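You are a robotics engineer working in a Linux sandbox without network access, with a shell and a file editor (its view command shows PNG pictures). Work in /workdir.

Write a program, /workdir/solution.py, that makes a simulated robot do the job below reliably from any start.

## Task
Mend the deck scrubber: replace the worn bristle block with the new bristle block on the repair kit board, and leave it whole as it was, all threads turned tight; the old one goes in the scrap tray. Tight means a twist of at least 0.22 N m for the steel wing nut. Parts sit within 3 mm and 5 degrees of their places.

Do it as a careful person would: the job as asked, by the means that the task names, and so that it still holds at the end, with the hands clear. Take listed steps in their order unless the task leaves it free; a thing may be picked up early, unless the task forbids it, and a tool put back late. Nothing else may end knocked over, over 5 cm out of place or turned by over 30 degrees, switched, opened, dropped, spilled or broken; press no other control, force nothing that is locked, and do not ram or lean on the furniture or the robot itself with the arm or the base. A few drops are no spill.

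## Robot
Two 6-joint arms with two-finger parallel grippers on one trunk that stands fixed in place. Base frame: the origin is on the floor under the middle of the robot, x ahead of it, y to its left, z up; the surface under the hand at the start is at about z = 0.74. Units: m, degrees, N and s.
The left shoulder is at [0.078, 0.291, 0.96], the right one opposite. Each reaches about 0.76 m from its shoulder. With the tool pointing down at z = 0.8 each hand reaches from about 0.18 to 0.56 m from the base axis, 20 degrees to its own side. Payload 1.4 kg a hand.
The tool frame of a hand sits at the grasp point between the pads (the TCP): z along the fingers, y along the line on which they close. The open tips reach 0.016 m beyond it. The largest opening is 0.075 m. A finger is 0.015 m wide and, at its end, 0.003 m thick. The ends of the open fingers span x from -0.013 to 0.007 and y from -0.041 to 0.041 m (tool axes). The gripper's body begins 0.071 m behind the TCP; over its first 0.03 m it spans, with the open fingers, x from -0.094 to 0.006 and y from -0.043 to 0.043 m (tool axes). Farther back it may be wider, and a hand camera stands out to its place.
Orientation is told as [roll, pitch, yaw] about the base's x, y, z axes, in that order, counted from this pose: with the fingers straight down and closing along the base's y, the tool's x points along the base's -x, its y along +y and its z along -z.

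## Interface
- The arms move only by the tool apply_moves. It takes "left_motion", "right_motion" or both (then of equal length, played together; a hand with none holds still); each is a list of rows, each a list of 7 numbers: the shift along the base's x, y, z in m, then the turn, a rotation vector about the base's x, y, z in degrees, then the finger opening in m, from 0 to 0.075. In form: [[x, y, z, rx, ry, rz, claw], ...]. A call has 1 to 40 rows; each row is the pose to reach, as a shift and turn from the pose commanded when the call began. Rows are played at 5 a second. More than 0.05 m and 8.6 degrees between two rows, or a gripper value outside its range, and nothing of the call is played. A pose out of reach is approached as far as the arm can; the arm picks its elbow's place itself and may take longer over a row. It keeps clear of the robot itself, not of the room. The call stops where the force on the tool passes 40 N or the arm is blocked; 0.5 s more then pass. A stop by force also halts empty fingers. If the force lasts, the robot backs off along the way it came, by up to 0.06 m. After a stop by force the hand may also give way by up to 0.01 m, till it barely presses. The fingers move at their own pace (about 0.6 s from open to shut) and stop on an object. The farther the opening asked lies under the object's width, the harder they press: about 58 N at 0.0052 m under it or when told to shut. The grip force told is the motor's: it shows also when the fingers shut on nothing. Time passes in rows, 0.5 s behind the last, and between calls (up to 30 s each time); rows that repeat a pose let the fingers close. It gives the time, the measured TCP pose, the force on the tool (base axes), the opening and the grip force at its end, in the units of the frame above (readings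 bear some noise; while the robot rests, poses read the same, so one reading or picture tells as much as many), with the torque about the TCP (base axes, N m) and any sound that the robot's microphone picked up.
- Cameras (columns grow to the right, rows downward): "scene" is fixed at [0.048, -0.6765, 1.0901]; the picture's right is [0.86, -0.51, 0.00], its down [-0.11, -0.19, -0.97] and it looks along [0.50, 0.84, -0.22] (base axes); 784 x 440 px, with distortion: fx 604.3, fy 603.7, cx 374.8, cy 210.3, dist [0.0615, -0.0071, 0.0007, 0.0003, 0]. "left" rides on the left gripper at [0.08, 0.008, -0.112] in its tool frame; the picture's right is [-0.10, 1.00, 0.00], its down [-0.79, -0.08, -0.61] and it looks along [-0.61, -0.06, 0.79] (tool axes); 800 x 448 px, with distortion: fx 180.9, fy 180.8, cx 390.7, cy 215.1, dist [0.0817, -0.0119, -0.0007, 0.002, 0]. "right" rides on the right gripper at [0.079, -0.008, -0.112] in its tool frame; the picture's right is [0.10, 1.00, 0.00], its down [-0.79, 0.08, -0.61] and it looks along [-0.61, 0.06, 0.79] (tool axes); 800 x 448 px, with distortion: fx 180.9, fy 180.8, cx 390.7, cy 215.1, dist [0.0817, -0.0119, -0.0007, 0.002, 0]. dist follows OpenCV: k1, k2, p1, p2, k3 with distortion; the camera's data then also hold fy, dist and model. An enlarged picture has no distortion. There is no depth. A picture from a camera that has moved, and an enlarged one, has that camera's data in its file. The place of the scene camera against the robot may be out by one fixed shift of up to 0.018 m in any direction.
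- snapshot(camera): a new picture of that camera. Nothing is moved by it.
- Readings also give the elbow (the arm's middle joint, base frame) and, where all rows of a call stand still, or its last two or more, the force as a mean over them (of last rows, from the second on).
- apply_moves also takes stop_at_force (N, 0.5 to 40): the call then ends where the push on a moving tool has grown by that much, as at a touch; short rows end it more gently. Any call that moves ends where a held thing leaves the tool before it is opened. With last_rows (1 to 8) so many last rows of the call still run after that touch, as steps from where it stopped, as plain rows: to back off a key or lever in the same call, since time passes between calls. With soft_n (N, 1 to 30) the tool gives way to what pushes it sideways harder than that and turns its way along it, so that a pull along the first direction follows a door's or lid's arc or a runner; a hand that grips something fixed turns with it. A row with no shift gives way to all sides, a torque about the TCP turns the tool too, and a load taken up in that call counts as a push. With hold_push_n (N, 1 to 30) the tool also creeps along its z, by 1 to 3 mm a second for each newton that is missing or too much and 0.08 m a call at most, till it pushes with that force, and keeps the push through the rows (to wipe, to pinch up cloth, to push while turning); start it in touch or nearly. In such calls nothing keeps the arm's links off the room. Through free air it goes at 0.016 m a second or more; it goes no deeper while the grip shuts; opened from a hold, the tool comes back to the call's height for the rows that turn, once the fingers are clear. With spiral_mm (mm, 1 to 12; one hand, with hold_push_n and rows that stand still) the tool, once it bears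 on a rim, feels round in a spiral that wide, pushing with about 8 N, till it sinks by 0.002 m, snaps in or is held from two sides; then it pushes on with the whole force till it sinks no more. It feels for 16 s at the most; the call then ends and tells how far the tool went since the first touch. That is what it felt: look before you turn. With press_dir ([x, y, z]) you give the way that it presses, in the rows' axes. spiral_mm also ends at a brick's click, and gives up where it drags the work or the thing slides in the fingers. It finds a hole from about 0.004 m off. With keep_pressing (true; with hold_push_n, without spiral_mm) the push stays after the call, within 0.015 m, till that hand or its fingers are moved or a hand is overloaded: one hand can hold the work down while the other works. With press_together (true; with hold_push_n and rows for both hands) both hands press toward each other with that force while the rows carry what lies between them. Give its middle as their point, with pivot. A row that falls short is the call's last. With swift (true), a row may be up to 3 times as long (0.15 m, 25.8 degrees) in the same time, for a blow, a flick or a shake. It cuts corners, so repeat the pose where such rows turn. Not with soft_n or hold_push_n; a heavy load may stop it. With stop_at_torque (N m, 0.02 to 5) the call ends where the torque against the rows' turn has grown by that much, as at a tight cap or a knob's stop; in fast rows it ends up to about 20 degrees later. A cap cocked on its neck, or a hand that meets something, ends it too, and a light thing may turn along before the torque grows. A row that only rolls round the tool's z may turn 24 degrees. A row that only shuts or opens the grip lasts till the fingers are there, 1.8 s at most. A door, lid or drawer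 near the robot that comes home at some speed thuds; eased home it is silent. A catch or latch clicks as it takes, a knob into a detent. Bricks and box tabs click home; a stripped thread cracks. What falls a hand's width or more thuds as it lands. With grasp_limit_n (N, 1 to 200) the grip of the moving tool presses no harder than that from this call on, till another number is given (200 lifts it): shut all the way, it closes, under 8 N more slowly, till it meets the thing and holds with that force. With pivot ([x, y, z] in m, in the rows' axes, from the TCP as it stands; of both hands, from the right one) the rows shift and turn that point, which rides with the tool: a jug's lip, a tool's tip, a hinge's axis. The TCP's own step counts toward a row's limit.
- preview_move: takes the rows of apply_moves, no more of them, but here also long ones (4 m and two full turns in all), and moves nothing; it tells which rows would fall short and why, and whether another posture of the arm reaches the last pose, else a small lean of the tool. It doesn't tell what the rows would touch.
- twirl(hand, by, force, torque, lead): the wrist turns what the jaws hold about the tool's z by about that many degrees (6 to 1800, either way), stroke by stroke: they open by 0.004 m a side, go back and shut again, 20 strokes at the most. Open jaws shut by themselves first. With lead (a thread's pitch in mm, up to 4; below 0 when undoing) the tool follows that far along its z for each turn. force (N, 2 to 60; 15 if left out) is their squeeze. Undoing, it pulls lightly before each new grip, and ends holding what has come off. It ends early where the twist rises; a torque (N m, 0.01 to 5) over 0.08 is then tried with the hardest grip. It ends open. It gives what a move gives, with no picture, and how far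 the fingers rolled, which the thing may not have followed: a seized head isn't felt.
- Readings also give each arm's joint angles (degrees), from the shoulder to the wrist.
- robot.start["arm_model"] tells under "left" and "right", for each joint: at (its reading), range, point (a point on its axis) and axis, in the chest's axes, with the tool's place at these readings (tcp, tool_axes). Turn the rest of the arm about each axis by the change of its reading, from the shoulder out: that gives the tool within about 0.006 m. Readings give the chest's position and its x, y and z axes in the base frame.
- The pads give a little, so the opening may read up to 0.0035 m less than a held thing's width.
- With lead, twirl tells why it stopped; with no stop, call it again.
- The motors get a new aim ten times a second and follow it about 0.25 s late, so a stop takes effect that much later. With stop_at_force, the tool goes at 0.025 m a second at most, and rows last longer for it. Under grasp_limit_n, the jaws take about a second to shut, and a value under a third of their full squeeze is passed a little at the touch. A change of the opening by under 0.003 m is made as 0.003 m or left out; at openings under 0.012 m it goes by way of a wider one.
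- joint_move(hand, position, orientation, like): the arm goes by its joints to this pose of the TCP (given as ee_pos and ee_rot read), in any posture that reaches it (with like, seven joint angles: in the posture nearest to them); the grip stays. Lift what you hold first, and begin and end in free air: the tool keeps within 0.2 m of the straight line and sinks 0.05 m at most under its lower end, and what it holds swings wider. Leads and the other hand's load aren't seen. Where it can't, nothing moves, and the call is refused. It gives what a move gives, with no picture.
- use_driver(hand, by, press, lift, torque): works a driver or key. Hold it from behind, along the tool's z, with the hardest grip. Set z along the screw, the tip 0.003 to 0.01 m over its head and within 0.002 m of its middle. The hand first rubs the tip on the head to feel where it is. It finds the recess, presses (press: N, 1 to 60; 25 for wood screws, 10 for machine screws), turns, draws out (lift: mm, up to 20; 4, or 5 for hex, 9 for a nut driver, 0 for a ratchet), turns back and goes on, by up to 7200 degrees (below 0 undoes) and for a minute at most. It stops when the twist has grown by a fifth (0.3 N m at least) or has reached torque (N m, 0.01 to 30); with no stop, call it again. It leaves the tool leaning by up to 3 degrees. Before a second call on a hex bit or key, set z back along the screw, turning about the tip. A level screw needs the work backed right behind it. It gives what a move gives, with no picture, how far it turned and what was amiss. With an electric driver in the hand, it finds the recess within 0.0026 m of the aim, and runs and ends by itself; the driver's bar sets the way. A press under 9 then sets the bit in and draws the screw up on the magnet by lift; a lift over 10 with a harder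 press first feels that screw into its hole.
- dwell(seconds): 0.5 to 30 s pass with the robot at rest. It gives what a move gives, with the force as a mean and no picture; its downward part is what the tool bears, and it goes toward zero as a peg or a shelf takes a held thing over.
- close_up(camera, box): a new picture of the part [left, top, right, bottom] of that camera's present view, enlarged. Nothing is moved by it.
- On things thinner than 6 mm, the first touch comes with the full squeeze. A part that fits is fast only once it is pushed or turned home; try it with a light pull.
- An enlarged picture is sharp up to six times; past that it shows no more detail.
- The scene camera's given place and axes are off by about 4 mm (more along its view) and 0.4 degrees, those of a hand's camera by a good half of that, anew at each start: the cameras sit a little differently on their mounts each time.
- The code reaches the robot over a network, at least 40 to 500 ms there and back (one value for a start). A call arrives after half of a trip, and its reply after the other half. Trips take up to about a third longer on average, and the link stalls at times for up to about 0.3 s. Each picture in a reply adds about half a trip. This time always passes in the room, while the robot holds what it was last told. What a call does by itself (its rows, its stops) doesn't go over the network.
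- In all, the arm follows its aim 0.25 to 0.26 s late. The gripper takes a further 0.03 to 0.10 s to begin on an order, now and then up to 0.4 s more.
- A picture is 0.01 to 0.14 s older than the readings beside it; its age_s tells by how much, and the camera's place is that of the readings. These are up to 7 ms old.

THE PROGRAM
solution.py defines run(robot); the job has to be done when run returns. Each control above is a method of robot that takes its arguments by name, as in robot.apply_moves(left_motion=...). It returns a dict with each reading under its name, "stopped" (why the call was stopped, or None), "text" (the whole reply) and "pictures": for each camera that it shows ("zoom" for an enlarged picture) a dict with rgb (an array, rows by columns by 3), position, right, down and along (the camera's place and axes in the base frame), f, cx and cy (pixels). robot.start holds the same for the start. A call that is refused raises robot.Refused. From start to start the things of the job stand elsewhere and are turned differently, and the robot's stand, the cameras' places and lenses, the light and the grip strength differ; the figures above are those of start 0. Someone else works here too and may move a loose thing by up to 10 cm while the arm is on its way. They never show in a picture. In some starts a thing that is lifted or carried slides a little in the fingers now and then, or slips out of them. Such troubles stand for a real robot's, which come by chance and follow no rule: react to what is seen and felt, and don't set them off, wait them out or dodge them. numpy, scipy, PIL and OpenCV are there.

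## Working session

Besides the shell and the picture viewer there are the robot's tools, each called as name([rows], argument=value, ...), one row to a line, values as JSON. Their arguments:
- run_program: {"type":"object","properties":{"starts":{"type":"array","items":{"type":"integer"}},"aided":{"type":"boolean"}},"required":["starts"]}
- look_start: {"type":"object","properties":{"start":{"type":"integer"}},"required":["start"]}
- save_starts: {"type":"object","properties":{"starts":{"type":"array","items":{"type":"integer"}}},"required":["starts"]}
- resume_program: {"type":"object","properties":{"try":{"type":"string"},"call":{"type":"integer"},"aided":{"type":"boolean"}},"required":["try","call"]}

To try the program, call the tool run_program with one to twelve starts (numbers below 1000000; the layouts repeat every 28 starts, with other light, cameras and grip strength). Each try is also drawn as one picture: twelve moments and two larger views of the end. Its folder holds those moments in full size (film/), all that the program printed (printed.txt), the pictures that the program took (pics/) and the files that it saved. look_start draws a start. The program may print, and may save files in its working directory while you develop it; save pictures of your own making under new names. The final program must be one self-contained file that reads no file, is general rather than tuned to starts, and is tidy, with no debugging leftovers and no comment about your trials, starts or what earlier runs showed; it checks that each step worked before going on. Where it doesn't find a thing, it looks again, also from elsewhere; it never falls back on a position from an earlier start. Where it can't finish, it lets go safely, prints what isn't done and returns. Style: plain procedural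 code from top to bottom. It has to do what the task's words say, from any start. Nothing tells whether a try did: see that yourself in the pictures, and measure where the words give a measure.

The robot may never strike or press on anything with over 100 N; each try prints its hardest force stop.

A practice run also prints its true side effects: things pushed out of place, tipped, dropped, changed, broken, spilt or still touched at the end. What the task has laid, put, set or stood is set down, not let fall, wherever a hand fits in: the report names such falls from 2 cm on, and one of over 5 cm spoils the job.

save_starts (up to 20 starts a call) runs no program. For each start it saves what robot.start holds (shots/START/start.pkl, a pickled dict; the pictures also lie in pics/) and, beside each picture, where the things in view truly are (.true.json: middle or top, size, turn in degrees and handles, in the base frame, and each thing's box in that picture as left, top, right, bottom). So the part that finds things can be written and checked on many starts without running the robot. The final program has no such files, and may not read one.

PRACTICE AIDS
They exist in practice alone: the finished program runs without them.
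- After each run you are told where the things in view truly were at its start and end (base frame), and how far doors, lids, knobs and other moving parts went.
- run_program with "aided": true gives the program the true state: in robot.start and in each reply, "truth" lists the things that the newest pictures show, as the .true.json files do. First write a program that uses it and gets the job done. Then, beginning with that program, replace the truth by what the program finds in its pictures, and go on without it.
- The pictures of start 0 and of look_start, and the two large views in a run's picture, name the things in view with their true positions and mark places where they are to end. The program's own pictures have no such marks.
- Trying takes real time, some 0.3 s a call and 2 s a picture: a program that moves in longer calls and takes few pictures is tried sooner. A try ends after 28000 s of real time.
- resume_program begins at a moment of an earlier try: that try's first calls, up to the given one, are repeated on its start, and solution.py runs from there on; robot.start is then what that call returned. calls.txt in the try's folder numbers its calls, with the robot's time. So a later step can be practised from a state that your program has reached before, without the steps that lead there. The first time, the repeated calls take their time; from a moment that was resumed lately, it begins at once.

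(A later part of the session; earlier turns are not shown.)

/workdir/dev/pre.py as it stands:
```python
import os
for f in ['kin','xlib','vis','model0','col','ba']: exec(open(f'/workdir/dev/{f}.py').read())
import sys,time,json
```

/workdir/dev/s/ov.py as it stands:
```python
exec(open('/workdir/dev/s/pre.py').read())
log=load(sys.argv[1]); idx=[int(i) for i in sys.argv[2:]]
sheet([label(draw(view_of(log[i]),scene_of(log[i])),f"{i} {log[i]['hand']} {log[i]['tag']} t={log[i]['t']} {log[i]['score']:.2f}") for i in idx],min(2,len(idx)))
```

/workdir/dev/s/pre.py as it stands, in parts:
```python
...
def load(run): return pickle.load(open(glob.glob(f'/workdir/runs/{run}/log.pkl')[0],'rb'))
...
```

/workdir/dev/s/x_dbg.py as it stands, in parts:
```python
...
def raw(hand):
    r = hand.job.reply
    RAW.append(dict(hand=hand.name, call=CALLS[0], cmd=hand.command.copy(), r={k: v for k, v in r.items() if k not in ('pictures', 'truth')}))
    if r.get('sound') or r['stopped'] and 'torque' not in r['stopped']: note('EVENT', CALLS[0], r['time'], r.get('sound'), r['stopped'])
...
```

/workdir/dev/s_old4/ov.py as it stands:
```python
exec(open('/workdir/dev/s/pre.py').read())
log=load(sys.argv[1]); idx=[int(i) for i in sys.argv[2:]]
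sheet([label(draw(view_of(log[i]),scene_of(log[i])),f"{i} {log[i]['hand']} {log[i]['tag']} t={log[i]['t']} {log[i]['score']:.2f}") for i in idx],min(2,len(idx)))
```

run_program(starts=[1,2,3,4,5,6,7,8,9,10,11,20])

```text
start 1: the program ran to its end; ended at 431 s after 231 calls; force stops 1, the hardest at 42 N; side effects: none; picture: runs/034_start1/film.png
truly, at the start (base frame, m): bristle block middle [0.51, 0.134, 0.787], turned -90.0 degrees; bristle block middle [0.51, 0.078, 0.787], turned -90.0 degrees; bristle block middle [0.437, -0.168, 0.775], turned 174.0 degrees; bristle block middle [0.51, -0.034, 0.787], turned -90.0 degrees; clamp bar middle [0.476, 0.05, 0.772], turned -90.0 degrees; steel wing nut middle [0.476, 0.05, 0.788], turned -90.0 degrees; worn bristle block middle [0.51, 0.022, 0.778], turned -90.0 degrees; scrap top [0.505, 0.285, 0.753], turned -90.0 degrees; scrap tray middle [0.505, 0.285, 0.763], turned -90.0 degrees; blue work t-shirt middle [0.457, -0.553, 0.784], its own corners (two of the hem, then the upper outer ends) [[0.466, -0.647, 0.743], [0.439, -0.543, 0.742], [0.586, -0.634, 0.752], [0.398, -0.622, 0.741]], the middle of its top edge [0.49, -0.443, 0.745], 12% lying open; scrubber holder middle [0.497, 0.05, 0.769], turned -90.0 degrees; repair kit board middle [0.49, 0.05, 0.747], turned -90.0 degrees
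truly, at the end (base frame, m): bristle block middle [0.469, 0.126, 0.787], turned -96.0 degrees; bristle block middle [0.463, 0.071, 0.787], turned -96.0 degrees; bristle block middle [0.367, -0.167, 0.775], turned 168.0 degrees; bristle block middle [0.451, -0.04, 0.787], turned -96.0 degrees; clamp bar middle [0.396, 0.046, 0.768], turned -81.0 degrees; steel wing nut middle [0.416, 0.108, 0.771], turned 87.0 degrees; worn bristle block middle [0.457, 0.015, 0.778], turned -96.0 degrees; scrap top [0.481, 0.278, 0.753], turned -96.0 degrees; scrubber holder middle [0.448, 0.044, 0.769], turned -96.0 degrees; repair kit board middle [0.441, 0.046, 0.747], turned -96.0 degrees; scrap tray middle [0.481, 0.278, 0.763], turned -96.0 degrees; blue work t-shirt middle [0.457, -0.553, 0.784], its own corners (two of the hem, then the upper outer ends) [[0.466, -0.647, 0.743], [0.439, -0.543, 0.742], [0.586, -0.634, 0.752], [0.398, -0.622, 0.741]], the middle of its top edge [0.49, -0.443, 0.745], 12% lying open
Not done: the left hand has lost sight of the holder

start 2: the program ran to its end; ended at 337 s after 187 calls; force stops 0; side effects: none; picture: runs/034_start2/film.png
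truly, at the start (base frame, m): bristle block middle [0.51, 0.134, 0.787], turned -90.0 degrees; bristle block middle [0.51, 0.078, 0.787], turned -90.0 degrees; bristle block middle [0.477, -0.16, 0.775], turned -46.0 degrees; bristle block middle [0.51, -0.034, 0.787], turned -90.0 degrees; clamp bar middle [0.476, 0.05, 0.772], turned -90.0 degrees; steel wing nut middle [0.476, 0.05, 0.788], turned -90.0 degrees; worn bristle block middle [0.51, 0.022, 0.778], turned -90.0 degrees; scrap top [0.505, 0.285, 0.753], turned -90.0 degrees; scrap tray middle [0.505, 0.285, 0.763], turned -90.0 degrees; scrubber holder middle [0.497, 0.05, 0.769], turned -90.0 degrees; repair kit board middle [0.49, 0.05, 0.747], turned -90.0 degrees
truly, at the end (base frame, m): bristle block middle [0.509, 0.134, 0.787], turned -90.0 degrees; bristle block middle [0.509, 0.078, 0.787], turned -91.0 degrees; bristle block middle [0.477, -0.16, 0.775], turned -46.0 degrees; bristle block middle [0.51, -0.034, 0.787], turned -90.0 degrees; clamp bar middle [0.475, 0.05, 0.772], turned -90.0 degrees; steel wing nut middle [0.476, 0.05, 0.792], turned 82.0 degrees; worn bristle block middle [0.51, 0.021, 0.778], turned -90.0 degrees; scrap top [0.505, 0.285, 0.753], turned -90.0 degrees; scrubber holder middle [0.498, 0.05, 0.769], turned -90.0 degrees; repair kit board middle [0.49, 0.05, 0.747], turned -90.0 degrees; scrap tray middle [0.505, 0.285, 0.763], turned -90.0 degrees; blue work t-shirt middle [0.457, -0.553, 0.784], its own corners (two of the hem, then the upper outer ends) [[0.466, -0.647, 0.743], [0.439, -0.543, 0.742], [0.586, -0.634, 0.752], [0.398, -0.622, 0.741]], the middle of its top edge [0.49, -0.443, 0.745], 12% lying open
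Not done: the fingers do not get hold of the wing nut

start 3: the program ran to its end; ended at 22 s after 14 calls; force stops 0; side effects: none; picture: runs/034_start3/film.png
truly, at the start (base frame, m): bristle block middle [0.407, 0.102, 0.787], turned -45.0 degrees; bristle block middle [0.447, 0.062, 0.787], turned -45.0 degrees; bristle block middle [0.623, -0.164, 0.775], turned 2.0 degrees; bristle block middle [0.526, -0.017, 0.787], turned -45.0 degrees; clamp bar middle [0.443, 0.018, 0.772], turned -45.0 degrees; steel wing nut middle [0.443, 0.018, 0.788], turned -45.0 degrees; worn bristle block middle [0.486, 0.022, 0.778], turned -45.0 degrees; scrap top [0.297, 0.205, 0.753], turned -45.0 degrees; scrap tray middle [0.297, 0.205, 0.763], turned -45.0 degrees; scrubber holder middle [0.458, 0.034, 0.769], turned -45.0 degrees; repair kit board middle [0.453, 0.028, 0.747], turned -45.0 degrees
truly, at the end (base frame, m): bristle block middle [0.407, 0.102, 0.787], turned -45.0 degrees; bristle block middle [0.447, 0.062, 0.787], turned -45.0 degrees; bristle block middle [0.623, -0.164, 0.775], turned 2.0 degrees; bristle block middle [0.526, -0.017, 0.787], turned -45.0 degrees; clamp bar middle [0.443, 0.018, 0.772], turned -45.0 degrees; steel wing nut middle [0.443, 0.018, 0.788], turned -45.0 degrees; worn bristle block middle [0.486, 0.022, 0.778], turned -45.0 degrees; scrap top [0.297, 0.205, 0.753], turned -45.0 degrees; scrap tray middle [0.297, 0.205, 0.763], turned -45.0 degrees; scrubber holder middle [0.458, 0.034, 0.769], turned -45.0 degrees; repair kit board middle [0.453, 0.028, 0.747], turned -45.0 degrees
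Not done: the wing nut is out of reach

start 4: the program ran to its end; ended at 436 s after 237 calls; force stops 0; side effects: ds nut is still touched; picture: runs/034_start4/film.png
truly, at the start (base frame, m): bristle block middle [0.407, 0.101, 0.787], turned -45.0 degrees; bristle block middle [0.447, 0.062, 0.787], turned -45.0 degrees; bristle block middle [0.594, -0.132, 0.775], turned 170.0 degrees; bristle block middle [0.526, -0.017, 0.787], turned -45.0 degrees; clamp bar middle [0.443, 0.018, 0.772], turned -45.0 degrees; steel wing nut middle [0.443, 0.018, 0.788], turned -45.0 degrees; worn bristle block middle [0.486, 0.022, 0.778], turned -45.0 degrees; scrap top [0.297, 0.205, 0.753], turned -45.0 degrees; scrap tray middle [0.297, 0.205, 0.763], turned -45.0 degrees; scrubber holder middle [0.458, 0.033, 0.769], turned -45.0 degrees; repair kit board middle [0.453, 0.028, 0.747], turned -45.0 degrees
truly, at the end (base frame, m): bristle block middle [0.406, 0.1, 0.787], turned -45.0 degrees; bristle block middle [0.445, 0.061, 0.787], turned -46.0 degrees; bristle block middle [0.594, -0.132, 0.775], turned 170.0 degrees; bristle block middle [0.525, -0.019, 0.787], turned -45.0 degrees; clamp bar middle [0.44, 0.017, 0.772], turned -45.0 degrees; steel wing nut middle [0.441, 0.017, 0.8], turned 126.0 degrees; worn bristle block middle [0.486, 0.021, 0.778], turned -45.0 degrees; scrap top [0.296, 0.204, 0.753], turned -45.0 degrees; scrubber holder middle [0.457, 0.032, 0.769], turned -45.0 degrees; repair kit board middle [0.452, 0.028, 0.747], turned -45.0 degrees; scrap tray middle [0.296, 0.204, 0.763], turned -45.0 degrees
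Not done: the wing nut does not come off

start 5: the program ran to its end; ended at 24 s after 14 calls; force stops 0; side effects: none; picture: runs/034_start5/film.png
truly, at the start (base frame, m): bristle block middle [0.407, 0.101, 0.787], turned -45.0 degrees; bristle block middle [0.447, 0.062, 0.787], turned -45.0 degrees; bristle block middle [0.581, -0.135, 0.775], turned -85.0 degrees; bristle block middle [0.526, -0.017, 0.787], turned -45.0 degrees; clamp bar middle [0.443, 0.018, 0.772], turned -45.0 degrees; steel wing nut middle [0.443, 0.018, 0.788], turned -45.0 degrees; worn bristle block middle [0.486, 0.022, 0.778], turned -45.0 degrees; scrap top [0.297, 0.205, 0.753], turned -45.0 degrees; scrap tray middle [0.297, 0.205, 0.763], turned -45.0 degrees; scrubber holder middle [0.458, 0.033, 0.769], turned -45.0 degrees; repair kit board middle [0.453, 0.028, 0.747], turned -45.0 degrees
truly, at the end (base frame, m): bristle block middle [0.407, 0.101, 0.787], turned -45.0 degrees; bristle block middle [0.447, 0.062, 0.787], turned -45.0 degrees; bristle block middle [0.581, -0.135, 0.775], turned -85.0 degrees; bristle block middle [0.526, -0.017, 0.787], turned -45.0 degrees; clamp bar middle [0.443, 0.018, 0.772], turned -45.0 degrees; steel wing nut middle [0.443, 0.018, 0.788], turned -45.0 degrees; worn bristle block middle [0.486, 0.022, 0.778], turned -45.0 degrees; scrap top [0.297, 0.205, 0.753], turned -45.0 degrees; scrap tray middle [0.297, 0.205, 0.763], turned -45.0 degrees; scrubber holder middle [0.458, 0.033, 0.769], turned -45.0 degrees; repair kit board middle [0.453, 0.028, 0.747], turned -45.0 degrees
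Not done: the wing nut is out of reach

start 6: the program ran to its end; ended at 541 s after 269 calls; force stops 0; side effects: ds block2 is still touched; picture: runs/034_start6/film.png
truly, at the start (base frame, m): bristle block middle [0.51, 0.134, 0.787], turned -90.0 degrees; bristle block middle [0.51, 0.078, 0.787], turned -90.0 degrees; bristle block middle [0.569, -0.179, 0.775], turned 136.0 degrees; bristle block middle [0.51, -0.034, 0.787], turned -90.0 degrees; clamp bar middle [0.476, 0.05, 0.772], turned -90.0 degrees; steel wing nut middle [0.476, 0.05, 0.788], turned -90.0 degrees; worn bristle block middle [0.51, 0.022, 0.778], turned -90.0 degrees; scrap top [0.505, 0.285, 0.753], turned -90.0 degrees; scrubber holder middle [0.497, 0.05, 0.769], turned -90.0 degrees; repair kit board middle [0.49, 0.05, 0.747], turned -90.0 degrees; scrap tray middle [0.505, 0.285, 0.763], turned -90.0 degrees
truly, at the end (base frame, m): bristle block middle [0.509, 0.133, 0.787], turned -90.0 degrees; bristle block middle [0.509, 0.078, 0.787], turned -90.0 degrees; bristle block middle [0.424, -0.103, 0.78], turned -90.0 degrees; bristle block middle [0.51, -0.035, 0.787], turned -90.0 degrees; clamp bar middle [0.401, 0.047, 0.754], turned -89.0 degrees; steel wing nut middle [0.449, 0.105, 0.771], turned 90.0 degrees; worn bristle block middle [0.502, 0.286, 0.77], turned -86.0 degrees; scrap top [0.505, 0.285, 0.753], turned -90.0 degrees; repair kit board middle [0.49, 0.05, 0.747], turned -90.0 degrees; scrubber holder middle [0.497, 0.049, 0.769], turned -90.0 degrees; scrap tray middle [0.505, 0.285, 0.763], turned -90.0 degrees; blue work t-shirt middle [0.457, -0.553, 0.784], its own corners (two of the hem, then the upper outer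 ends) [[0.466, -0.647, 0.743], [0.439, -0.543, 0.742], [0.586, -0.634, 0.752], [0.398, -0.622, 0.741]], the middle of its top edge [0.49, -0.443, 0.745], 12% lying open
Not done: the new block slipped out of the fingers

start 7: the program ran to its end; ended at 518 s after 243 calls; force stops 0; side effects: none; picture: runs/034_start7/film.png
truly, at the start (base frame, m): bristle block middle [0.51, 0.134, 0.787], turned -90.0 degrees; bristle block middle [0.51, 0.078, 0.787], turned -90.0 degrees; bristle block middle [0.554, -0.145, 0.775], turned 52.0 degrees; bristle block middle [0.51, -0.034, 0.787], turned -90.0 degrees; clamp bar middle [0.476, 0.05, 0.772], turned -90.0 degrees; steel wing nut middle [0.476, 0.05, 0.788], turned -90.0 degrees; worn bristle block middle [0.51, 0.022, 0.778], turned -90.0 degrees; scrap top [0.505, 0.285, 0.753], turned -90.0 degrees; scrap tray middle [0.505, 0.285, 0.763], turned -90.0 degrees; scrubber holder middle [0.497, 0.05, 0.769], turned -90.0 degrees; repair kit board middle [0.49, 0.05, 0.747], turned -90.0 degrees
truly, at the end (base frame, m): bristle block middle [0.471, 0.122, 0.787], turned -98.0 degrees; bristle block middle [0.463, 0.066, 0.787], turned -98.0 degrees; bristle block middle [0.479, -0.16, 0.775], turned 44.0 degrees; bristle block middle [0.448, -0.045, 0.787], turned -98.0 degrees; clamp bar middle [0.375, 0.038, 0.764], turned -71.0 degrees; steel wing nut middle [0.411, 0.095, 0.769], turned 120.0 degrees; worn bristle block middle [0.456, 0.01, 0.778], turned -97.0 degrees; scrap top [0.487, 0.273, 0.753], turned -98.0 degrees; scrubber holder middle [0.447, 0.04, 0.769], turned -98.0 degrees; repair kit board middle [0.441, 0.042, 0.747], turned -98.0 degrees; scrap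 tray middle [0.487, 0.273, 0.763], turned -98.0 degrees; blue work t-shirt middle [0.457, -0.553, 0.784], its own corners (two of the hem, then the upper outer ends) [[0.466, -0.647, 0.743], [0.439, -0.543, 0.742], [0.586, -0.634, 0.752], [0.398, -0.622, 0.741]], the middle of its top edge [0.49, -0.443, 0.745], 12% lying open
Not done: the left hand has lost sight of the holder

start 8: the program ran to its end; ended at 901 s after 497 calls; force stops 0; side effects: none; picture: runs/034_start8/film.png
truly, at the start (base frame, m): bristle block middle [0.51, 0.134, 0.787], turned -90.0 degrees; bristle block middle [0.51, 0.078, 0.787], turned -90.0 degrees; bristle block middle [0.551, -0.14, 0.775], turned -78.0 degrees; bristle block middle [0.51, -0.034, 0.787], turned -90.0 degrees; clamp bar middle [0.476, 0.05, 0.772], turned -90.0 degrees; steel wing nut middle [0.476, 0.05, 0.788], turned -90.0 degrees; worn bristle block middle [0.51, 0.022, 0.778], turned -90.0 degrees; scrap top [0.505, 0.285, 0.753], turned -90.0 degrees; scrubber holder middle [0.497, 0.05, 0.769], turned -90.0 degrees; repair kit board middle [0.49, 0.05, 0.747], turned -90.0 degrees; scrap tray middle [0.505, 0.285, 0.763], turned -90.0 degrees
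truly, at the end (base frame, m): bristle block middle [0.511, 0.133, 0.787], turned -90.0 degrees; bristle block middle [0.512, 0.078, 0.787], turned -90.0 degrees; bristle block middle [0.512, 0.02, 0.787], turned -90.0 degrees; bristle block middle [0.511, -0.035, 0.787], turned -90.0 degrees; clamp bar middle [0.479, 0.048, 0.772], turned -90.0 degrees; steel wing nut middle [0.478, 0.049, 0.788], turned 45.0 degrees; worn bristle block middle [0.51, 0.283, 0.77], turned -94.0 degrees; scrap top [0.506, 0.285, 0.753], turned -90.0 degrees; scrap tray middle [0.506, 0.285, 0.763], turned -90.0 degrees; blue work t-shirt middle [0.457, -0.553, 0.784], its own corners (two of the hem, then the upper outer ends) [[0.466, -0.647, 0.743], [0.439, -0.543, 0.742], [0.586, -0.634, 0.752], [0.398, -0.622, 0.741]], the middle of its top edge [0.49, -0.443, 0.745], 12% lying open; scrubber holder middle [0.499, 0.049, 0.769], turned -90.0 degrees; repair kit board middle [0.491, 0.05, 0.747], turned -90.0 degrees

start 9: the program ran to its end; ended at 21 s after 14 calls; force stops 0; side effects: none; picture: runs/034_start9/film.png
truly, at the start (base frame, m): bristle block middle [0.407, 0.101, 0.787], turned -45.0 degrees; bristle block middle [0.447, 0.062, 0.787], turned -45.0 degrees; bristle block middle [0.571, -0.132, 0.775], turned -157.0 degrees; bristle block middle [0.526, -0.017, 0.787], turned -45.0 degrees; clamp bar middle [0.443, 0.018, 0.772], turned -45.0 degrees; steel wing nut middle [0.443, 0.018, 0.788], turned -45.0 degrees; worn bristle block middle [0.486, 0.022, 0.778], turned -45.0 degrees; scrap top [0.297, 0.205, 0.753], turned -45.0 degrees; scrap tray middle [0.297, 0.205, 0.763], turned -45.0 degrees; scrubber holder middle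 [0.458, 0.033, 0.769], turned -45.0 degrees; repair kit board middle [0.453, 0.028, 0.747], turned -45.0 degrees
truly, at the end (base frame, m): bristle block middle [0.407, 0.101, 0.787], turned -45.0 degrees; bristle block middle [0.447, 0.062, 0.787], turned -45.0 degrees; bristle block middle [0.571, -0.132, 0.775], turned -157.0 degrees; bristle block middle [0.526, -0.017, 0.787], turned -45.0 degrees; clamp bar middle [0.443, 0.018, 0.772], turned -45.0 degrees; steel wing nut middle [0.443, 0.018, 0.788], turned -45.0 degrees; worn bristle block middle [0.486, 0.022, 0.778], turned -45.0 degrees; scrap top [0.297, 0.205, 0.753], turned -45.0 degrees; scrap tray middle [0.297, 0.205, 0.763], turned -45.0 degrees; scrubber holder middle [0.458, 0.033, 0.769], turned -45.0 degrees; repair kit board middle [0.453, 0.028, 0.747], turned -45.0 degrees
Not done: the wing nut is out of reach

start 10: the program ran to its end; ended at 442 s after 255 calls; force stops 1, the hardest at 40 N; side effects: none; picture: runs/034_start10/film.png
truly, at the start (base frame, m): bristle block middle [0.51, 0.134, 0.787], turned -90.0 degrees; bristle block middle [0.51, 0.078, 0.787], turned -90.0 degrees; bristle block middle [0.567, -0.22, 0.775], turned 95.0 degrees; bristle block middle [0.51, -0.034, 0.787], turned -90.0 degrees; clamp bar middle [0.476, 0.05, 0.772], turned -90.0 degrees; steel wing nut middle [0.476, 0.05, 0.788], turned -90.0 degrees; worn bristle block middle [0.51, 0.022, 0.778], turned -90.0 degrees; scrap top [0.505, 0.285, 0.753], turned -90.0 degrees; scrubber holder middle [0.497, 0.05, 0.769], turned -90.0 degrees; repair kit board middle [0.49, 0.05, 0.747], turned -90.0 degrees; scrap tray middle [0.505, 0.285, 0.763], turned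 -90.0 degrees
truly, at the end (base frame, m): bristle block middle [0.47, 0.126, 0.787], turned -97.0 degrees; bristle block middle [0.463, 0.071, 0.787], turned -97.0 degrees; bristle block middle [0.484, -0.231, 0.775], turned 88.0 degrees; bristle block middle [0.449, -0.04, 0.787], turned -98.0 degrees; clamp bar middle [0.395, 0.048, 0.768], turned -82.0 degrees; steel wing nut middle [0.409, 0.103, 0.77], turned 128.0 degrees; worn bristle block middle [0.456, 0.015, 0.778], turned -97.0 degrees; scrap top [0.485, 0.277, 0.753], turned -97.0 degrees; scrubber holder middle [0.447, 0.045, 0.769], turned -97.0 degrees; repair kit board middle [0.441, 0.046, 0.747], turned -97.0 degrees; scrap tray middle [0.485, 0.277, 0.763], turned -97.0 degrees; blue work t-shirt middle [0.457, -0.553, 0.784], its own corners (two of the hem, then the upper outer ends) [[0.466, -0.647, 0.743], [0.439, -0.543, 0.742], [0.586, -0.634, 0.752], [0.398, -0.622, 0.741]], the middle of its top edge [0.49, -0.443, 0.745], 12% lying open
Not done: the left hand has lost sight of the holder

start 11: the program ran to its end; ended at 21 s after 14 calls; force stops 0; side effects: none; picture: runs/034_start11/film.png
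truly, at the start (base frame, m): bristle block middle [0.407, 0.102, 0.787], turned -45.0 degrees; bristle block middle [0.447, 0.062, 0.787], turned -45.0 degrees; bristle block middle [0.643, -0.168, 0.775], turned -67.0 degrees; bristle block middle [0.526, -0.017, 0.787], turned -45.0 degrees; clamp bar middle [0.443, 0.018, 0.772], turned -45.0 degrees; steel wing nut middle [0.443, 0.018, 0.788], turned -45.0 degrees; worn bristle block middle [0.486, 0.022, 0.778], turned -45.0 degrees; scrap top [0.297, 0.205, 0.753], turned -45.0 degrees; scrap tray middle [0.297, 0.205, 0.763], turned -45.0 degrees; scrubber holder middle [0.458, 0.034, 0.769], turned -45.0 degrees; repair kit board middle [0.453, 0.028, 0.747], turned -45.0 degrees
truly, at the end (base frame, m): bristle block middle [0.407, 0.102, 0.787], turned -45.0 degrees; bristle block middle [0.447, 0.062, 0.787], turned -45.0 degrees; bristle block middle [0.643, -0.168, 0.775], turned -67.0 degrees; bristle block middle [0.526, -0.017, 0.787], turned -45.0 degrees; clamp bar middle [0.443, 0.018, 0.772], turned -45.0 degrees; steel wing nut middle [0.443, 0.018, 0.788], turned -45.0 degrees; worn bristle block middle [0.486, 0.022, 0.778], turned -45.0 degrees; scrap top [0.297, 0.205, 0.753], turned -45.0 degrees; scrap tray middle [0.297, 0.205, 0.763], turned -45.0 degrees; scrubber holder middle [0.458, 0.034, 0.769], turned -45.0 degrees; repair kit board middle [0.453, 0.028, 0.747], turned -45.0 degrees
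Not done: the wing nut is out of reach

start 20: the program ran to its end; ended at 570 s after 279 calls; force stops 0; side effects: none; picture: runs/034_start20/film.png
truly, at the start (base frame, m): bristle block middle [0.407, 0.101, 0.787], turned -45.0 degrees; bristle block middle [0.447, 0.062, 0.787], turned -45.0 degrees; bristle block middle [0.551, -0.124, 0.775], turned -136.0 degrees; bristle block middle [0.526, -0.017, 0.787], turned -45.0 degrees; clamp bar middle [0.443, 0.018, 0.772], turned -45.0 degrees; steel wing nut middle [0.443, 0.018, 0.788], turned -45.0 degrees; worn bristle block middle [0.486, 0.022, 0.778], turned -45.0 degrees; scrap top [0.297, 0.205, 0.753], turned -45.0 degrees; scrap tray middle [0.297, 0.205, 0.763], turned -45.0 degrees; scrubber holder middle [0.458, 0.033, 0.769], turned -45.0 degrees; repair kit board middle [0.453, 0.028, 0.747], turned -45.0 degrees
truly, at the end (base frame, m): bristle block middle [0.383, 0.067, 0.787], turned -52.0 degrees; bristle block middle [0.417, 0.023, 0.787], turned -52.0 degrees; bristle block middle [0.5, -0.172, 0.775], turned -142.0 degrees; bristle block middle [0.486, -0.065, 0.787], turned -52.0 degrees; clamp bar middle [0.383, -0.045, 0.767], turned -34.0 degrees; steel wing nut middle [0.356, 0.016, 0.771], turned 133.0 degrees; worn bristle block middle [0.452, -0.022, 0.778], turned -52.0 degrees; scrap top [0.286, 0.184, 0.753], turned -52.0 degrees; scrubber holder middle [0.425, -0.007, 0.769], turned -52.0 degrees; repair kit board middle [0.419, -0.01, 0.747], turned -52.0 degrees; scrap tray middle [0.286, 0.184, 0.763], turned -52.0 degrees; shaving brush kit board middle [0.562, 0.166, 0.475], turned -45.0 degrees; red handle middle [0.361, 0.247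, 0.501], turned -45.0 degrees
Not done: the left hand has lost sight of the holder
```

```bash
cd /workdir/runs; for s in 1 7 10 20; do echo "#### $s"; sed -n '/===== take_bar_off/,$p' 034_start$s/notes.txt | grep -v '^      #' | cut -c1-200; done
```

```text
#### 1
===== take_bar_off 378.7
look left [-1.95  1.12  1.39  0.65 -1.21  0.23] [0.61 0.61 0.62] 572
look left [ 0.75 -0.4  -1.01  0.09  0.03  0.15] [0.59 0.59 0.6 ] 548
   descend [-0.38 -0.34  0.24]
guide (0, 13) 0.2 t 391.0 tip [  1.29 108.24  71.85] yaw -90.7 lag [-0.54  0.84  2.48] F [-0.91  0.28 -4.1 ] w 21.6 57.0  
look left [-0.9   0.19 -0.78 -0.06  0.11 -0.16] [0.66 0.65 0.66] 437
guide (0, 13) -1.3 t 392.6 tip [  0.16 107.9   71.88] yaw -90.46 lag [ 0.64 -0.2   2.12] F [ 6.99  0.36 -3.1 ] w 21.6 57.4  
guide (0, 13) -1.6 t 393.5 tip [  0.07 107.82  72.4 ] yaw -90.47 lag [ 0.65 -0.51  2.73] F [-3.13  1.33 -3.8 ] w 21.6 56.2  
guide (24, 13) -1.5 t 397.5 tip [-91.96  89.87  74.3 ] yaw -65.82 lag [ 3.   -1.58  1.68] F [ 5.   -0.09 -2.8 ] w 21.6 56.2  
guide (24, -4.3) 0.8 t 401.4 tip [-94.35  95.69   8.88] yaw -65.83 lag [ 1.57  0.68 -1.25] F [-1.44  1.67  4.5 ] w 21.6 56.5  
look left [-0.18 -1.93 -1.07 -0.06  0.37 -0.36] [0.55 0.55 0.56] 601
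see clamp bar [-45.08 -13.47   7.71  -2.89 -14.67  25.16] 0.86
look left [ 0.85 -1.79  1.03  0.64  0.56  0.13] [0.54 0.53 0.54] 639
see clamp bar [-45.65 -12.99   9.32  -2.04 -13.55  25.25] 0.88
   descend [ 0.09  0.56 -1.29]
see clamp bar [-45.2   -8.82  13.21  -3.12  -3.57  23.11] 0.77
   held clamp bar [ 0.65  4.41  2.07  1.14 -2.52 -1.05]
see clamp bar [-46.77 -10.67  23.08  -3.29  -1.97  24.18] 0.81
   held clamp bar [-0.38 -1.69 -2.27  0.01  1.2   0.85]
RESYNC [-41.14   4.53  -5.91   1.21   8.55  -6.73] False time: 417.1 left_ee_pos: [0.435, 0.0447, 0.8073] left_ee_rot: [5.8, -22.1, -81.0] left_ft_force: [15.2, -1.0, -2.6] left_moment: [-0.04, -0.1, 
EVENT 225 421.7 None stopped in row 4 (left hand): the force on the tool passed its limit at 42 N (the readings are from after the stop); the commanded pose is now the measured one
   descend [ -3.08   2.48 -21.  ]
CHECKPOINT take_bar_off call 227 t 424.7
===== scrap_worn_block 424.7
tray [ 11. 229.   0.   0.   0.  -3.] 0.68
look left [ -2.64 -13.85  -2.77   1.29  -0.82   1.98] [0.24 0.22 0.25 0.22 0.27 0.21 0.23 0.2  0.29 0.23] 932
TROUBLE the left hand has lost sight of the holder
#### 7
===== take_bar_off 453.2
look left [ 6.34  0.86  2.95 -0.12 -0.09 -0.11] [0.26 0.56 0.23] 607
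look left [1.53 1.98 0.1  0.21 0.23 0.15] [0.58 0.59 0.59] 547
   descend [ 1.12  0.3  -0.02]
guide (0, 13) -0.4 t 467.5 tip [  0.01 108.72  70.5 ] yaw -90.39 lag [-0.55 -0.74  2.91] F [ 0.41  1.33 -2.1 ] w 21.3 60.4  
look left [-0.12 -0.32 -0.93  0.44  0.48 -0.49] [0.65 0.67 0.67] 435
guide (0, 13) -1.5 t 469.6 tip [ -1.01 108.26  70.16] yaw -90.34 lag [ 0.36 -1.11  2.94] F [ 4.73  1.23 -2.8 ] w 21.3 59.9  
guide (0, 13) -1.6 t 470.8 tip [ -1.18 108.87  72.04] yaw -89.96 lag [ 1.   -2.02  2.95] F [ 8.01 -1.35 -4.7 ] w 21.3 60.3  
guide (24, 13) -0.6 t 474.9 tip [-91.12  89.53  72.88] yaw -65.94 lag [ 1.4  -1.57  3.46] F [ 5.86 -2.1  -4.  ] w 21.3 60.2  
guide (24, -4.3) -0.2 t 479.0 tip [-94.08  94.13   8.29] yaw -65.64 lag [ 1.32  0.37 -0.42] F [-1.25  0.62  4.7 ] w 21.3 60.1  
look left [-3.1  -2.17 -0.23 -0.21 -0.36  0.07] [0.62 0.6  0.62] 598
see clamp bar [-43.53 -12.77   8.09  -2.52 -14.89  24.57] 0.87
look left [ 1.1  -0.4  -0.59  0.01  0.36 -0.  ] [0.58 0.58 0.58] 633
see clamp bar [-44.03 -12.34   9.56  -2.33 -13.62  24.48] 0.89
   descend [ 0.5   0.3  -1.39]
see clamp bar [-45.05  -7.96  13.06  -3.32  -3.32  22.84] 0.81
   held clamp bar [ 0.69  4.39  2.34  1.16 -2.54 -0.69]
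see clamp bar [-45.74 -10.09  23.31  -3.62  -2.18  23.46] 0.84
   held clamp bar [-0.42 -2.55 -2.71 -0.16  0.95  0.63]
RESYNC [-42.61   3.79  -3.81   0.8    9.    -6.55] False time: 498.4 left_ee_pos: [0.4429, 0.0425, 0.8051] left_ee_rot: [8.5, -18.7, -87.5] left_ft_force: [10.1, 0.6, -2.8] left_moment: [-0.22, -0.12,
   descend [ 9.45  2.35 -7.47]
CHECKPOINT take_bar_off call 238 t 507.6
===== scrap_worn_block 507.6
RESYNC [42.5  -4.11  5.13  9.53 -0.22  5.78] False time: 511.6 left_ee_pos: [0.4461, 0.2548, 0.9316] left_ee_rot: [-10.9, -15.5, -0.7] left_ft_force: [-6.1, 0.4, -1.2] left_moment: [-0.03, -0.07, -0.0
tray [ 15. 223.   0.   0.   0.  -6.] 0.47
look left [ 3.36 -6.73 -7.23 -2.38  1.99  0.64] [0.28 0.29 0.27 0.3  0.29 0.23 0.29 0.29 0.31 0.24] 900
TROUBLE the left hand has lost sight of the holder
#### 10
===== take_bar_off 392.8
look left [-2.88 -1.48 -0.83  0.31 -0.73  0.23] [0.59 0.58 0.59] 579
look left [ 0.65 -1.54  0.27  0.05  0.05 -0.08] [0.55 0.53 0.54] 544
   descend [0.54 0.41 1.06]
guide (0, 13) -0.1 t 404.0 tip [  0.5  107.47  70.92] yaw -90.47 lag [-0.54  0.49  2.06] F [-3.41 -0.35 -3.6 ] w 21.6 50.9  
look left [-1.05  2.09 -1.43 -0.03 -0.13  0.1 ] [0.61 0.61 0.61] 447
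guide (0, 13) -0.5 t 405.2 tip [ -0.48 108.92  71.14] yaw -90.38 lag [ 0.47 -1.15  1.78] F [-4.98  1.58 -3.6 ] w 21.6 51.1  
guide (0, 13) -0.7 t 406.0 tip [ -0.36 108.76  72.05] yaw -90.31 lag [ 0.53 -1.43  2.42] F [-3.59  0.86 -3.7 ] w 21.6 51.2  
guide (24, 13) -0.7 t 410.0 tip [-91.57  90.14  73.1 ] yaw -65.99 lag [ 1.74 -2.14  2.58] F [ 5.21  0.52 -1.7 ] w 21.6 50.9  
guide (24, -4.3) 0.6 t 413.8 tip [-94.59  95.38   9.25] yaw -65.4 lag [ 1.46 -0.28 -2.15] F [-3.96  2.76 12.9 ] w 21.6 50.9  
look left [ 0.53  0.13 -0.88  0.09  0.44 -0.39] [0.55 0.55 0.54] 595
see clamp bar [-45.5  -13.3    8.07  -2.19 -14.57  25.29] 0.84
look left [2.31 0.21 0.57 0.53 1.02 0.23] [0.53 0.51 0.3 ] 641
see clamp bar [-46.18 -12.7    9.78  -1.48 -13.27  25.3 ] 0.85
   descend [ 0.82  0.41 -0.79]
see clamp bar [-46.13  -8.25  12.77  -2.88  -4.95  23.63] 0.76
   held clamp bar [ 0.74  4.45  2.15  0.23 -3.85 -0.84]
see clamp bar [-45.87 -13.59  21.28  -3.86  -2.81  24.44] 0.78
   held clamp bar [-1.27 -5.65 -5.85 -0.48  2.16  0.83]
RESYNC [-40.06   7.49  -7.02   1.76   8.4   -6.5 ] False time: 428.4 left_ee_pos: [0.4369, 0.037, 0.8128] left_ee_rot: [8.9, -20.7, -85.2] left_ft_force: [13.6, -1.8, -2.3] left_moment: [-0.19, -0.18,
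EVENT 249 433.3 None stopped in row 4 (left hand): the force on the tool passed its limit at 40 N (the readings are from after the stop); the commanded pose is now the measured one
   descend [  3.66   3.59 -13.69]
CHECKPOINT take_bar_off call 251 t 436.3
===== scrap_worn_block 436.3
tray [ 11. 231.   0.   0.   0.  -9.] 0.6
look left [ -2.49 -16.35  -0.22   2.58  -1.33   3.63] [0.22 0.21 0.23 0.2  0.25 0.22 0.22 0.21 0.29 0.22] 903
TROUBLE the left hand has lost sight of the holder
#### 20
===== take_bar_off 501.9
look left [ 1.36  4.57 -1.9   0.46  1.   -1.04] [0.64 0.64 0.64] 557
look left [ 0.85  0.3  -0.68  0.18 -0.02  0.13] [0.62 0.62 0.62] 550
   descend [0.18 0.18 0.89]
guide (0, 13) -0.5 t 520.8 tip [ -0.57 108.58  73.89] yaw -89.92 lag [ 2.35 -1.42  1.14] F [-0.32  3.53 -3.3 ] w 21.5 60.3  
look left [ 0.21 -0.8  -0.29 -0.28  0.   -0.1 ] [0.68 0.68 0.51] 454
guide (0, 13) -1.4 t 523.0 tip [ -0.26 107.37  74.25] yaw -90.01 lag [ 1.98 -1.06  0.6 ] F [-0.7   5.58 -0.5 ] w 21.5 60.1  
guide (0, 13) -1.6 t 524.1 tip [  0.01 107.51  73.95] yaw -89.91 lag [ 1.81 -1.35  0.95] F [-0.96  3.74 -1.8 ] w 21.5 60.1  
guide (24, 13) -1.5 t 529.0 tip [-90.03  88.65  74.2 ] yaw -66.31 lag [ 2.09 -1.47  0.91] F [ 1.93  4.12 -3.6 ] w 21.5 59.6  
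guide (24, -4.3) -1.1 t 531.5 tip [-92.7   93.23  47.25] yaw -65.94 lag [0. 0. 0.] F [-1.1  -2.84 -1.4 ] w 21.5 59.8  
look left [-2.54  0.17 -0.7   0.08 -0.68  0.02] [0.64 0.65 0.65] 583
see clamp bar [-43.68 -12.     7.42  -2.68 -14.81  24.45] 0.88
look left [ 1.06 -0.49  0.41  0.02  0.56 -0.14] [0.59 0.59 0.59] 615
see clamp bar [-44.11 -11.69   8.81  -2.34 -13.63  24.37] 0.9
   descend [ 0.15  1.32 -1.01]
see clamp bar [-45.41  -7.84  12.05  -3.15  -4.2   23.02] 0.85
   held clamp bar [ 0.67  5.58  1.97  1.52 -3.11 -0.66]
see clamp bar [-44.82  -9.79  24.6   -2.86  -3.61  23.4 ] 0.83
   held clamp bar [-0.33 -1.95 -2.2   0.1   0.44  0.22]
RESYNC [-25.26 -20.24  -0.46  -4.41   6.26  -7.7 ] False time: 551.1 left_ee_pos: [0.4115, -0.0271, 0.807] left_ee_rot: [5.9, -20.8, -41.4] left_ft_force: [12.4, 2.0, -2.3] left_moment: [0.03, -0.12, 
   descend [  6.6   -2.56 -12.53]
CHECKPOINT take_bar_off call 274 t 560.2
===== scrap_worn_block 560.2
RESYNC [25.84 22.15  1.4   7.95 -0.95  7.66] False time: 563.0 left_ee_pos: [0.2837, 0.1434, 0.9368] left_ee_rot: [-9.0, -17.0, -6.9] left_ft_force: [3.4, -1.0, 1.1] left_moment: [-0.06, -0.02, -0.01]
tray [ 15. 231.   0.   0.   0.  -6.] 0.79
look left [  7.83 -12.43  -7.81   1.19   5.33   0.93] [0.26 0.28 0.24 0.24 0.29 0.25 0.23 0.24 0.3  0.26] 874
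TROUBLE the left hand has lost sight of the holder
```

```bash
cd /workdir/dev/s; python3 - <<'E'
exec(open('pre.py').read())
for s in (1,2,4,6,7,8,10,20):
    R=pickle.load(open(f'/workdir/runs/034_start{s}/raw.pkl','rb'))
    for e in R:
        t=e['r']['text']
        if 'out of reach' in t or 'slid' in t or 'left the' in t:
            print(s, e['call'], e['r']['time'], e['hand'], e['r'][e['hand']+'_joint angles'], [l for l in t.split('\n') if 'out of reach' in l or 'left the' in l or 'slid' in l])
print(pickle.load(open('/workdir/runs/034_start20/cp_get_ready.pkl','rb'))[0].left.arm.limits)
E
cd /workdir/runs; for s in 3 5 9 11 4 20; do echo "#### $s"; grep -v '^      #' 034_start$s/notes.txt | head -12 | cut -c1-200; done
```

```text
6 33 53.6 left [30.3, 57.1, 0.0, 59.5, 57.5, 88.0, -6.9] ["left hand out of reach, approached as far as the arm can: row 1 (row 1: the arm can't take that pose from this posture; short by 0.0 m and 4.0 degrees)"]
20 256 531.5 left [55.0, 18.1, 0.0, 127.2, 4.8, 106.9, 27.3] ["left hand out of reach, approached as far as the arm can: row 8 (row 8: the arm would meet the robot's body; short by 0.007 m and 2.0 degrees)"]
[[-148.  173.]
 [ -88.  118.]
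 [   2.  175.]
 [ -88.   88.]
 [   2.  178.]
 [-118.  118.]]
#### 3
===== get_ready 0.0
mount left [ 1.18 -0.53 -3.32 -0.06  0.03  0.05] 0.33
holder left [431.  16. 749.] 40.0 0.35
look left [-5.74  0.89  0.01 -0.63 -1.72 -1.96] [0.64 0.64 0.64] 665
mount right [ 3.43 -0.58 -1.73 -0.07  0.01  0.07] 0.36
holder right [430.  26. 749.] 48.0 0.43
look right [ 3.24  8.57  1.07 -1.54  0.61 -0.48] [0.71 0.7  0.7 ] 687
brass [2. 0. 2. 2.]
TROUBLE the wing nut is out of reach
#### 5
===== get_ready 0.0
mount left [-1.71  0.26 -1.47  0.07 -0.02 -0.04] 0.32
holder left [450.   7. 749.] 44.0 0.36
look left [  5.39 -10.18  -1.98   2.49   1.4    0.63] [0.61 0.61 0.62] 599
mount right [-1.86 -0.86  1.92  0.04 -0.01 -0.03] 0.33
holder right [443.  30. 749.] 42.0 0.45
look right [ 7.74 10.48  0.92 -1.39  2.07 -1.63] [0.7 0.7 0.7] 669
brass [2. 0. 2. 2.]
TROUBLE the wing nut is out of reach
#### 9
===== get_ready 0.0
mount left [ 0.1   1.1   0.57 -0.1   0.02  0.08] 0.34
holder left [460.   0. 749.] 50.0 0.37
look left [ -1.29 -17.3   -2.17   4.1   -0.94  -0.92] [0.66 0.69 0.69] 585
mount right [-3.23  0.96  2.9  -0.03  0.03  0.04] 0.34
holder right [430.   7. 749.] 48.0 0.39
look right [-7.5  -1.04  2.83  0.02 -1.7   0.87] [0.69 0.7  0.69] 681
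brass [1.73 0.   2.   2.  ]
TROUBLE the wing nut is out of reach
#### 11
===== get_ready 0.0
mount left [-1.   -0.98 -0.56  0.07  0.01 -0.05] 0.33
holder left [437.  13. 749.] 40.0 0.36
look left [ 0.35 -3.62 -0.52 -0.06 -0.18 -1.6 ] [0.49 0.67 0.67] 663
mount right [-2.08 -1.32  2.47  0.13 -0.01 -0.1 ] 0.32
holder right [440.  20. 749.] 46.0 0.42
look right [ 4.89  1.24  1.91 -0.44  0.69  0.58] [0.7  0.69 0.7 ] 673
brass [2. 0. 2. 2.]
TROUBLE the wing nut is out of reach
#### 4
===== get_ready 0.0
mount left [-0.13 -0.79 -0.86  0.03 -0.01 -0.01] 0.33
holder left [450.  13. 749.] 48.0 0.34
look left [ 0.23 -4.39 -1.42 -0.04 -0.09  0.85] [0.47 0.61 0.61] 655
mount right [-2.21  1.24  2.92 -0.04  0.    0.02] 0.36
holder right [463.  44. 749.] 44.0 0.42
look right [28.16 -3.99 -0.49  1.33  6.25  0.58] [0.69 0.69 0.7 ] 628
brass [1.8 0.  2.  2. ]
nut hand right 7
CHECKPOINT get_ready call 14 t 22.4
===== unscrew 22.4
look right [-0.61 -2.23 -2.73 -0.16 -0.75 -0.01] [0.66 0.66 0.66] 505
#### 20
===== get_ready 0.0
mount left [ 0.51  0.51  1.12  0.06  0.03 -0.06] 0.29
holder left [447.   6. 749.] 42.0 0.44
look left [ 6.1  -9.84 -1.98  1.89  1.23  0.24] [0.5  0.68 0.69] 601
mount right [-3.17 -0.36  4.73 -0.04 -0.    0.05] 0.32
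holder right [461.  59. 749.] 40.0 0.44
look right [32.24 15.54 -0.87 -0.8   6.91 -1.73] [0.69 0.68 0.69] 638
brass [2. 0. 2. 2.]
nut hand right 7
CHECKPOINT get_ready call 14 t 25.8
===== unscrew 25.8
look right [ 1.55 -5.1  -3.19 -0.42 -0.92 -0.1 ] [0.55 0.63 0.63] 507
```

```bash
cd /workdir/runs; echo "### 2"; grep -v '^      #' 034_start2/notes.txt | tail -32 | cut -c1-200; echo "### 4"; grep -v '^      #' 034_start4/notes.txt | tail -24 | cut -c1-200;  echo "### 6"; sed -n '/===== fit_new/,$p' 034_start6/notes.txt | grep -v '^      #' | cut -c1-200
```

```text
### 2
see wing nut [  0.87  -0.22  32.47   0.03  -0.   173.16] 0.5
   descend [ 0.57 -0.16 -1.79]
stroke wing_grip from -96.84 turned 893.16 level 31.6 t 258.1 82:81/0.08/2.9
look left [ 0.72  1.35 -0.11  0.22 -0.13  0.13] [0.68 0.68 0.68] 354
see wing nut [  0.29  -0.03  32.03   0.01  -0.   177.52] 0.42
   descend [ 0.07  0.83 -0.33]
stroke wing_grip from -92.48 turned 1077.52 level 32.0 t 280.3 82:81/0.09/3.2
look left [ 1.41 -0.26 -1.35 -0.15  0.46  0.24] [0.69 0.67 0.67] 326
see wing nut [  0.41  -0.05  33.48   0.02  -0.   179.18] 0.4
   descend [-0.02 -0.29 -4.95]
MISSED t 293.3 tip [ 0.26 14.22 49.6 ] yaw -90.85 lag [ 0.38 -0.67 -4.83] F [ 4.34 -2.53  6.8 ] w 13.0 0.0  
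look left [-1.25 -1.18  0.79 -0.1   0.24 -0.25] [0.66 0.64 0.65] 410
see wing nut [ 0.61 -0.02 32.4  -0.    0.01 -0.82] 0.43
   descend [ 0.14  0.08 -6.08]
MISSED t 301.7 tip [ 0.13 13.85 50.48] yaw -90.36 lag [ 2.38 -0.2  -3.95] F [-0.99 -0.42  4.3 ] w 13.0 0.1  
look left [-0.14  0.16  1.57  0.12 -0.65  0.03] [0.64 0.65 0.66] 396
see wing nut [ 0.46 -0.05 33.88  0.    0.01 -1.09] 0.4
   descend [ 0.01 -0.19 -6.31]
MISSED t 310.0 tip [ 0.28 14.25 50.87] yaw -90.58 lag [ 0.96 -0.39 -6.49] F [-2.21  0.76  9.7 ] w 13.0 0.1  
look left [-0.15  0.61 -0.95 -0.13 -0.07  0.1 ] [0.65 0.64 0.65] 389
see wing nut [ 0.45 -0.03 32.61  0.    0.01 -0.93] 0.47
   descend [ 0.31 -0.53 -6.08]
MISSED t 318.0 tip [-0.08 14.55 50.44] yaw -90.48 lag [ 1.25 -1.52 -4.63] F [-5.85  3.1   6.5 ] w 12.8 0.0  
look left [ 0.17  0.24  0.82 -0.19 -0.32 -0.01] [0.64 0.65 0.64] 390
see wing nut [ 0.48 -0.06 33.75  0.    0.01 -0.98] 0.39
   descend [ 0.3  -1.21 -6.45]
MISSED t 326.1 tip [-0.13 15.27 50.96] yaw -90.59 lag [ 1.1  -1.79 -7.29] F [ 2.65 -3.06 11.1 ] w 12.8 0.1  
look left [-0.09 -0.4  -0.59  0.05 -0.02 -0.1 ] [0.64 0.64 0.63] 395
see wing nut [ 0.42 -0.03 32.84  0.    0.01 -0.89] 0.44
   descend [-0.06 -1.08 -5.67]
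MISSED t 334.0 tip [ 0.3  15.09 50.07] yaw -90.38 lag [-0.32 -1.14 -6.11] F [-4.02  1.13  9.2 ] w 12.8 0.1  
TROUBLE the fingers do not get hold of the wing nut
### 4
see wing nut [ 0.31 -0.04 37.15  0.    0.01 -1.25] 0.41
   descend [ 0.03 -0.61 -1.27]
stroke wing_grip from -91.25 turned 1978.75 level 35.5 t 390.2 82:81/0.10/2.9
look right [ 0.32 -1.19 -0.69  0.24  0.09 -0.18] [0.64 0.64 0.63] 406
see wing nut [  0.54  -0.01  36.69   0.02  -0.   178.57] 0.46
   descend [-0.61  0.24 -3.63]
MISSED t 402.0 tip [ 1.   13.8  51.13] yaw -91.81 lag [ 0.1  -0.46 -1.73] F [-0.49  0.23  2.  ] w 13.0 0.1  
look right [-0.12  1.01  0.48 -0.22 -0.21 -0.01] [0.59 0.59 0.59] 415
see wing nut [ 0.48 -0.04 37.66  0.    0.01 -2.28] 0.41
   descend [-0.06  0.69 -1.9 ]
stroke wing_grip from -92.28 turned 2157.72 level 35.5 t 417.8 82:81/0.03/2.9
CHECKPOINT unscrew call 226 t 420.6
===== lay_nut_aside 420.6
look right [ 0.15  1.95  1.35  0.19 -0.66  0.24] [0.57 0.58 0.58] 445
see wing nut [ 1.21 -0.86 35.52 -0.    0.01 -7.1 ] 0.57
look right [-0.81  0.04  0.17  0.26 -0.47  0.08] [0.58 0.57 0.57] 474
see wing nut [ 1.58 -0.76 35.52 -0.    0.01 -9.1 ] 0.52
   descend [-0.11  0.54  1.33]
see wing nut [ 1.83  1.61 37.16 -0.16  0.58 -9.05] 0.67
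   held wing nut [-0.24  3.01  3.26 -0.11  0.51  0.21]
look right [ 0.19 -1.93 -2.51 -0.39  1.29 -0.11] [0.59 0.54 0.54] 483
see wing nut [ 1.55 -0.56 39.37 -0.87  0.97 -9.16] 0.66
   held wing nut [ 0.13 -0.18 -0.12 -0.33 -0.41  0.02]
TROUBLE the wing nut does not come off
### 6
===== fit_new_block 493.5
look right [-4.59 -0.81  0.17 -0.3  -0.52 -0.19] [0.72 0.73 0.58] 540
see new block [  91.61 -230.41    1.71   -0.62    0.26 -134.25] 0.66
   merit 0.6
plan 90 20 0.0
see new block [  90.86 -226.31    7.6    -0.33    1.48 -133.71] 0.72
   merit 0.72
see new block [  91.12 -226.39    7.33   -0.06    1.57 -133.6 ] 0.74
   merit 0.64
   descend [-0.68  0.08  1.47]
new t 512.7 tip [  85.32 -233.17   21.  ] yaw -43.51 lag [-0.89 -0.06  1.66] F [-1.31 -0.59  0.4 ] w 59.2 55.8  
see new block [  91.58 -226.73    7.4    -0.03   -0.79 -133.96] 0.66
   held new block [ 0.1   0.42  1.85  1.78 -0.64 -0.58]
   descend [-0.19 -0.01 -5.63]
staged t 521.0 tip [ -28.73 -204.91   17.18] yaw 90.36 lag [-1.05  2.54 -4.67] F [-3.92 -2.26 12.4 ] w 59.2 56.5  
plan 0 20 None
see new block [ -37.02 -207.04    1.44   -0.39    0.4    -0.64] 0.65
   merit 0.65
see new block [ -38.25 -207.11    1.86   -0.76    1.     -0.72] 0.73
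   merit 0.73
   descend [-1.24 -0.82  0.2 ]
new t 538.4 tip [ -27.46 -206.99   17.03] yaw -0.77 lag [-1.38  0.68  0.81] F [0.  0.4 1.1] w 32.2 56.5  
see new block [ -38.79 -207.14    2.5    -0.95    1.38   -0.87] 0.76
   held new block [-2.16 -0.19  0.84 -0.35  0.73  0.11]
TROUBLE the new block slipped out of the fingers
```

```bash
cd /workdir/dev/s; python3 - <<'E'
exec(open('pre.py').read())
R=pickle.load(open(f'/workdir/runs/034_start6/raw.pkl','rb'))
for e in R[-4:]:
    print(e['call'], e['r']['time'], e['hand'], e['cmd'][:3,3], e['r']['right_ee_pos'], e['r']['right_gripper_width'], e['r']['right_finger_force'], e['r']['right_ft_force'], e['r']['stopped'])
print(R[-1]['r']['text'][-700:])
print(len(load('034_start2')))
E
tail -5 ../../runs/034_start2/notes.txt | cut -c1-100; python3 ov.py 034_start2 $(python3 -c "
exec(open('pre.py').read()); n=len(load('034_start2')); print(n-1,n-3,n-11,n-15)")
```

```text
265 535.3 right [ 446.04 -159.63  787.4 ] [0.4461, -0.1602, 0.7868] 0.048 0.1 [-1.9, -1.2, 2.1] None
266 536.8 right [ 445.51 -160.13  776.31] [0.4467, -0.16, 0.7755] 0.048 0.0 [-0.4, -0.2, 1.7] None
267 538.4 right [ 445.51 -160.13  776.31] [0.4469, -0.1608, 0.7755] 0.0322 56.5 [0.0, 0.4, 1.1] None
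269 541.1 right [ 429.62 -104.23  800.45] [0.4298, -0.1045, 0.7986] 0.0295 55.9 [-4.2, -1.8, -0.1] None
ft_ee_rot: [-1.2, -8.9, -4.0]
left_ft_force: [1.1, -0.2, 1.2]
left_moment: [0.03, -0.04, 0.08]
left_gripper_width: 0.048
left_finger_force: 0.1
left_joint angles: [-6.7, -6.8, 0.0, 111.3, 66.8, 87.1, -10.5]
left_elbow: [0.0489, 0.299, 1.222]
right_ee_pos: [0.4298, -0.1045, 0.7986]
right_ee_rot: [2.5, -18.5, -2.7]
right_ft_force: [-4.2, -1.8, -0.1]
right_moment: [0.01, -0.04, 0.07]
right_gripper_width: 0.0295
right_finger_force: 55.9
right_joint angles: [27.8, 34.8, 0.0, 101.7, 26.2, 97.1, 29.0]
right_elbow: [0.211, -0.221, 1.177]
right joints allow a turn about the tool's z of: [90.0, -150.0]
chest position: [0.0001, -0.0, 0.96]
chest axes: [[1.0, 0.0, 0.0], [0.0, 1.0, 0.0], [0.0, 0.0, 1.0]]
48
see wing nut [ 0.42 -0.03 32.84  0.    0.01 -0.89] 0.44
      #47 c183 t330
   descend [-0.06 -1.08 -5.67]
MISSED t 334.0 tip [ 0.3  15.09 50.07] yaw -90.38 lag [-0.32 -1.14 -6.11] F [-4.02  1.13  9.2 ] w 12
TROUBLE the fingers do not get hold of the wing nut
```

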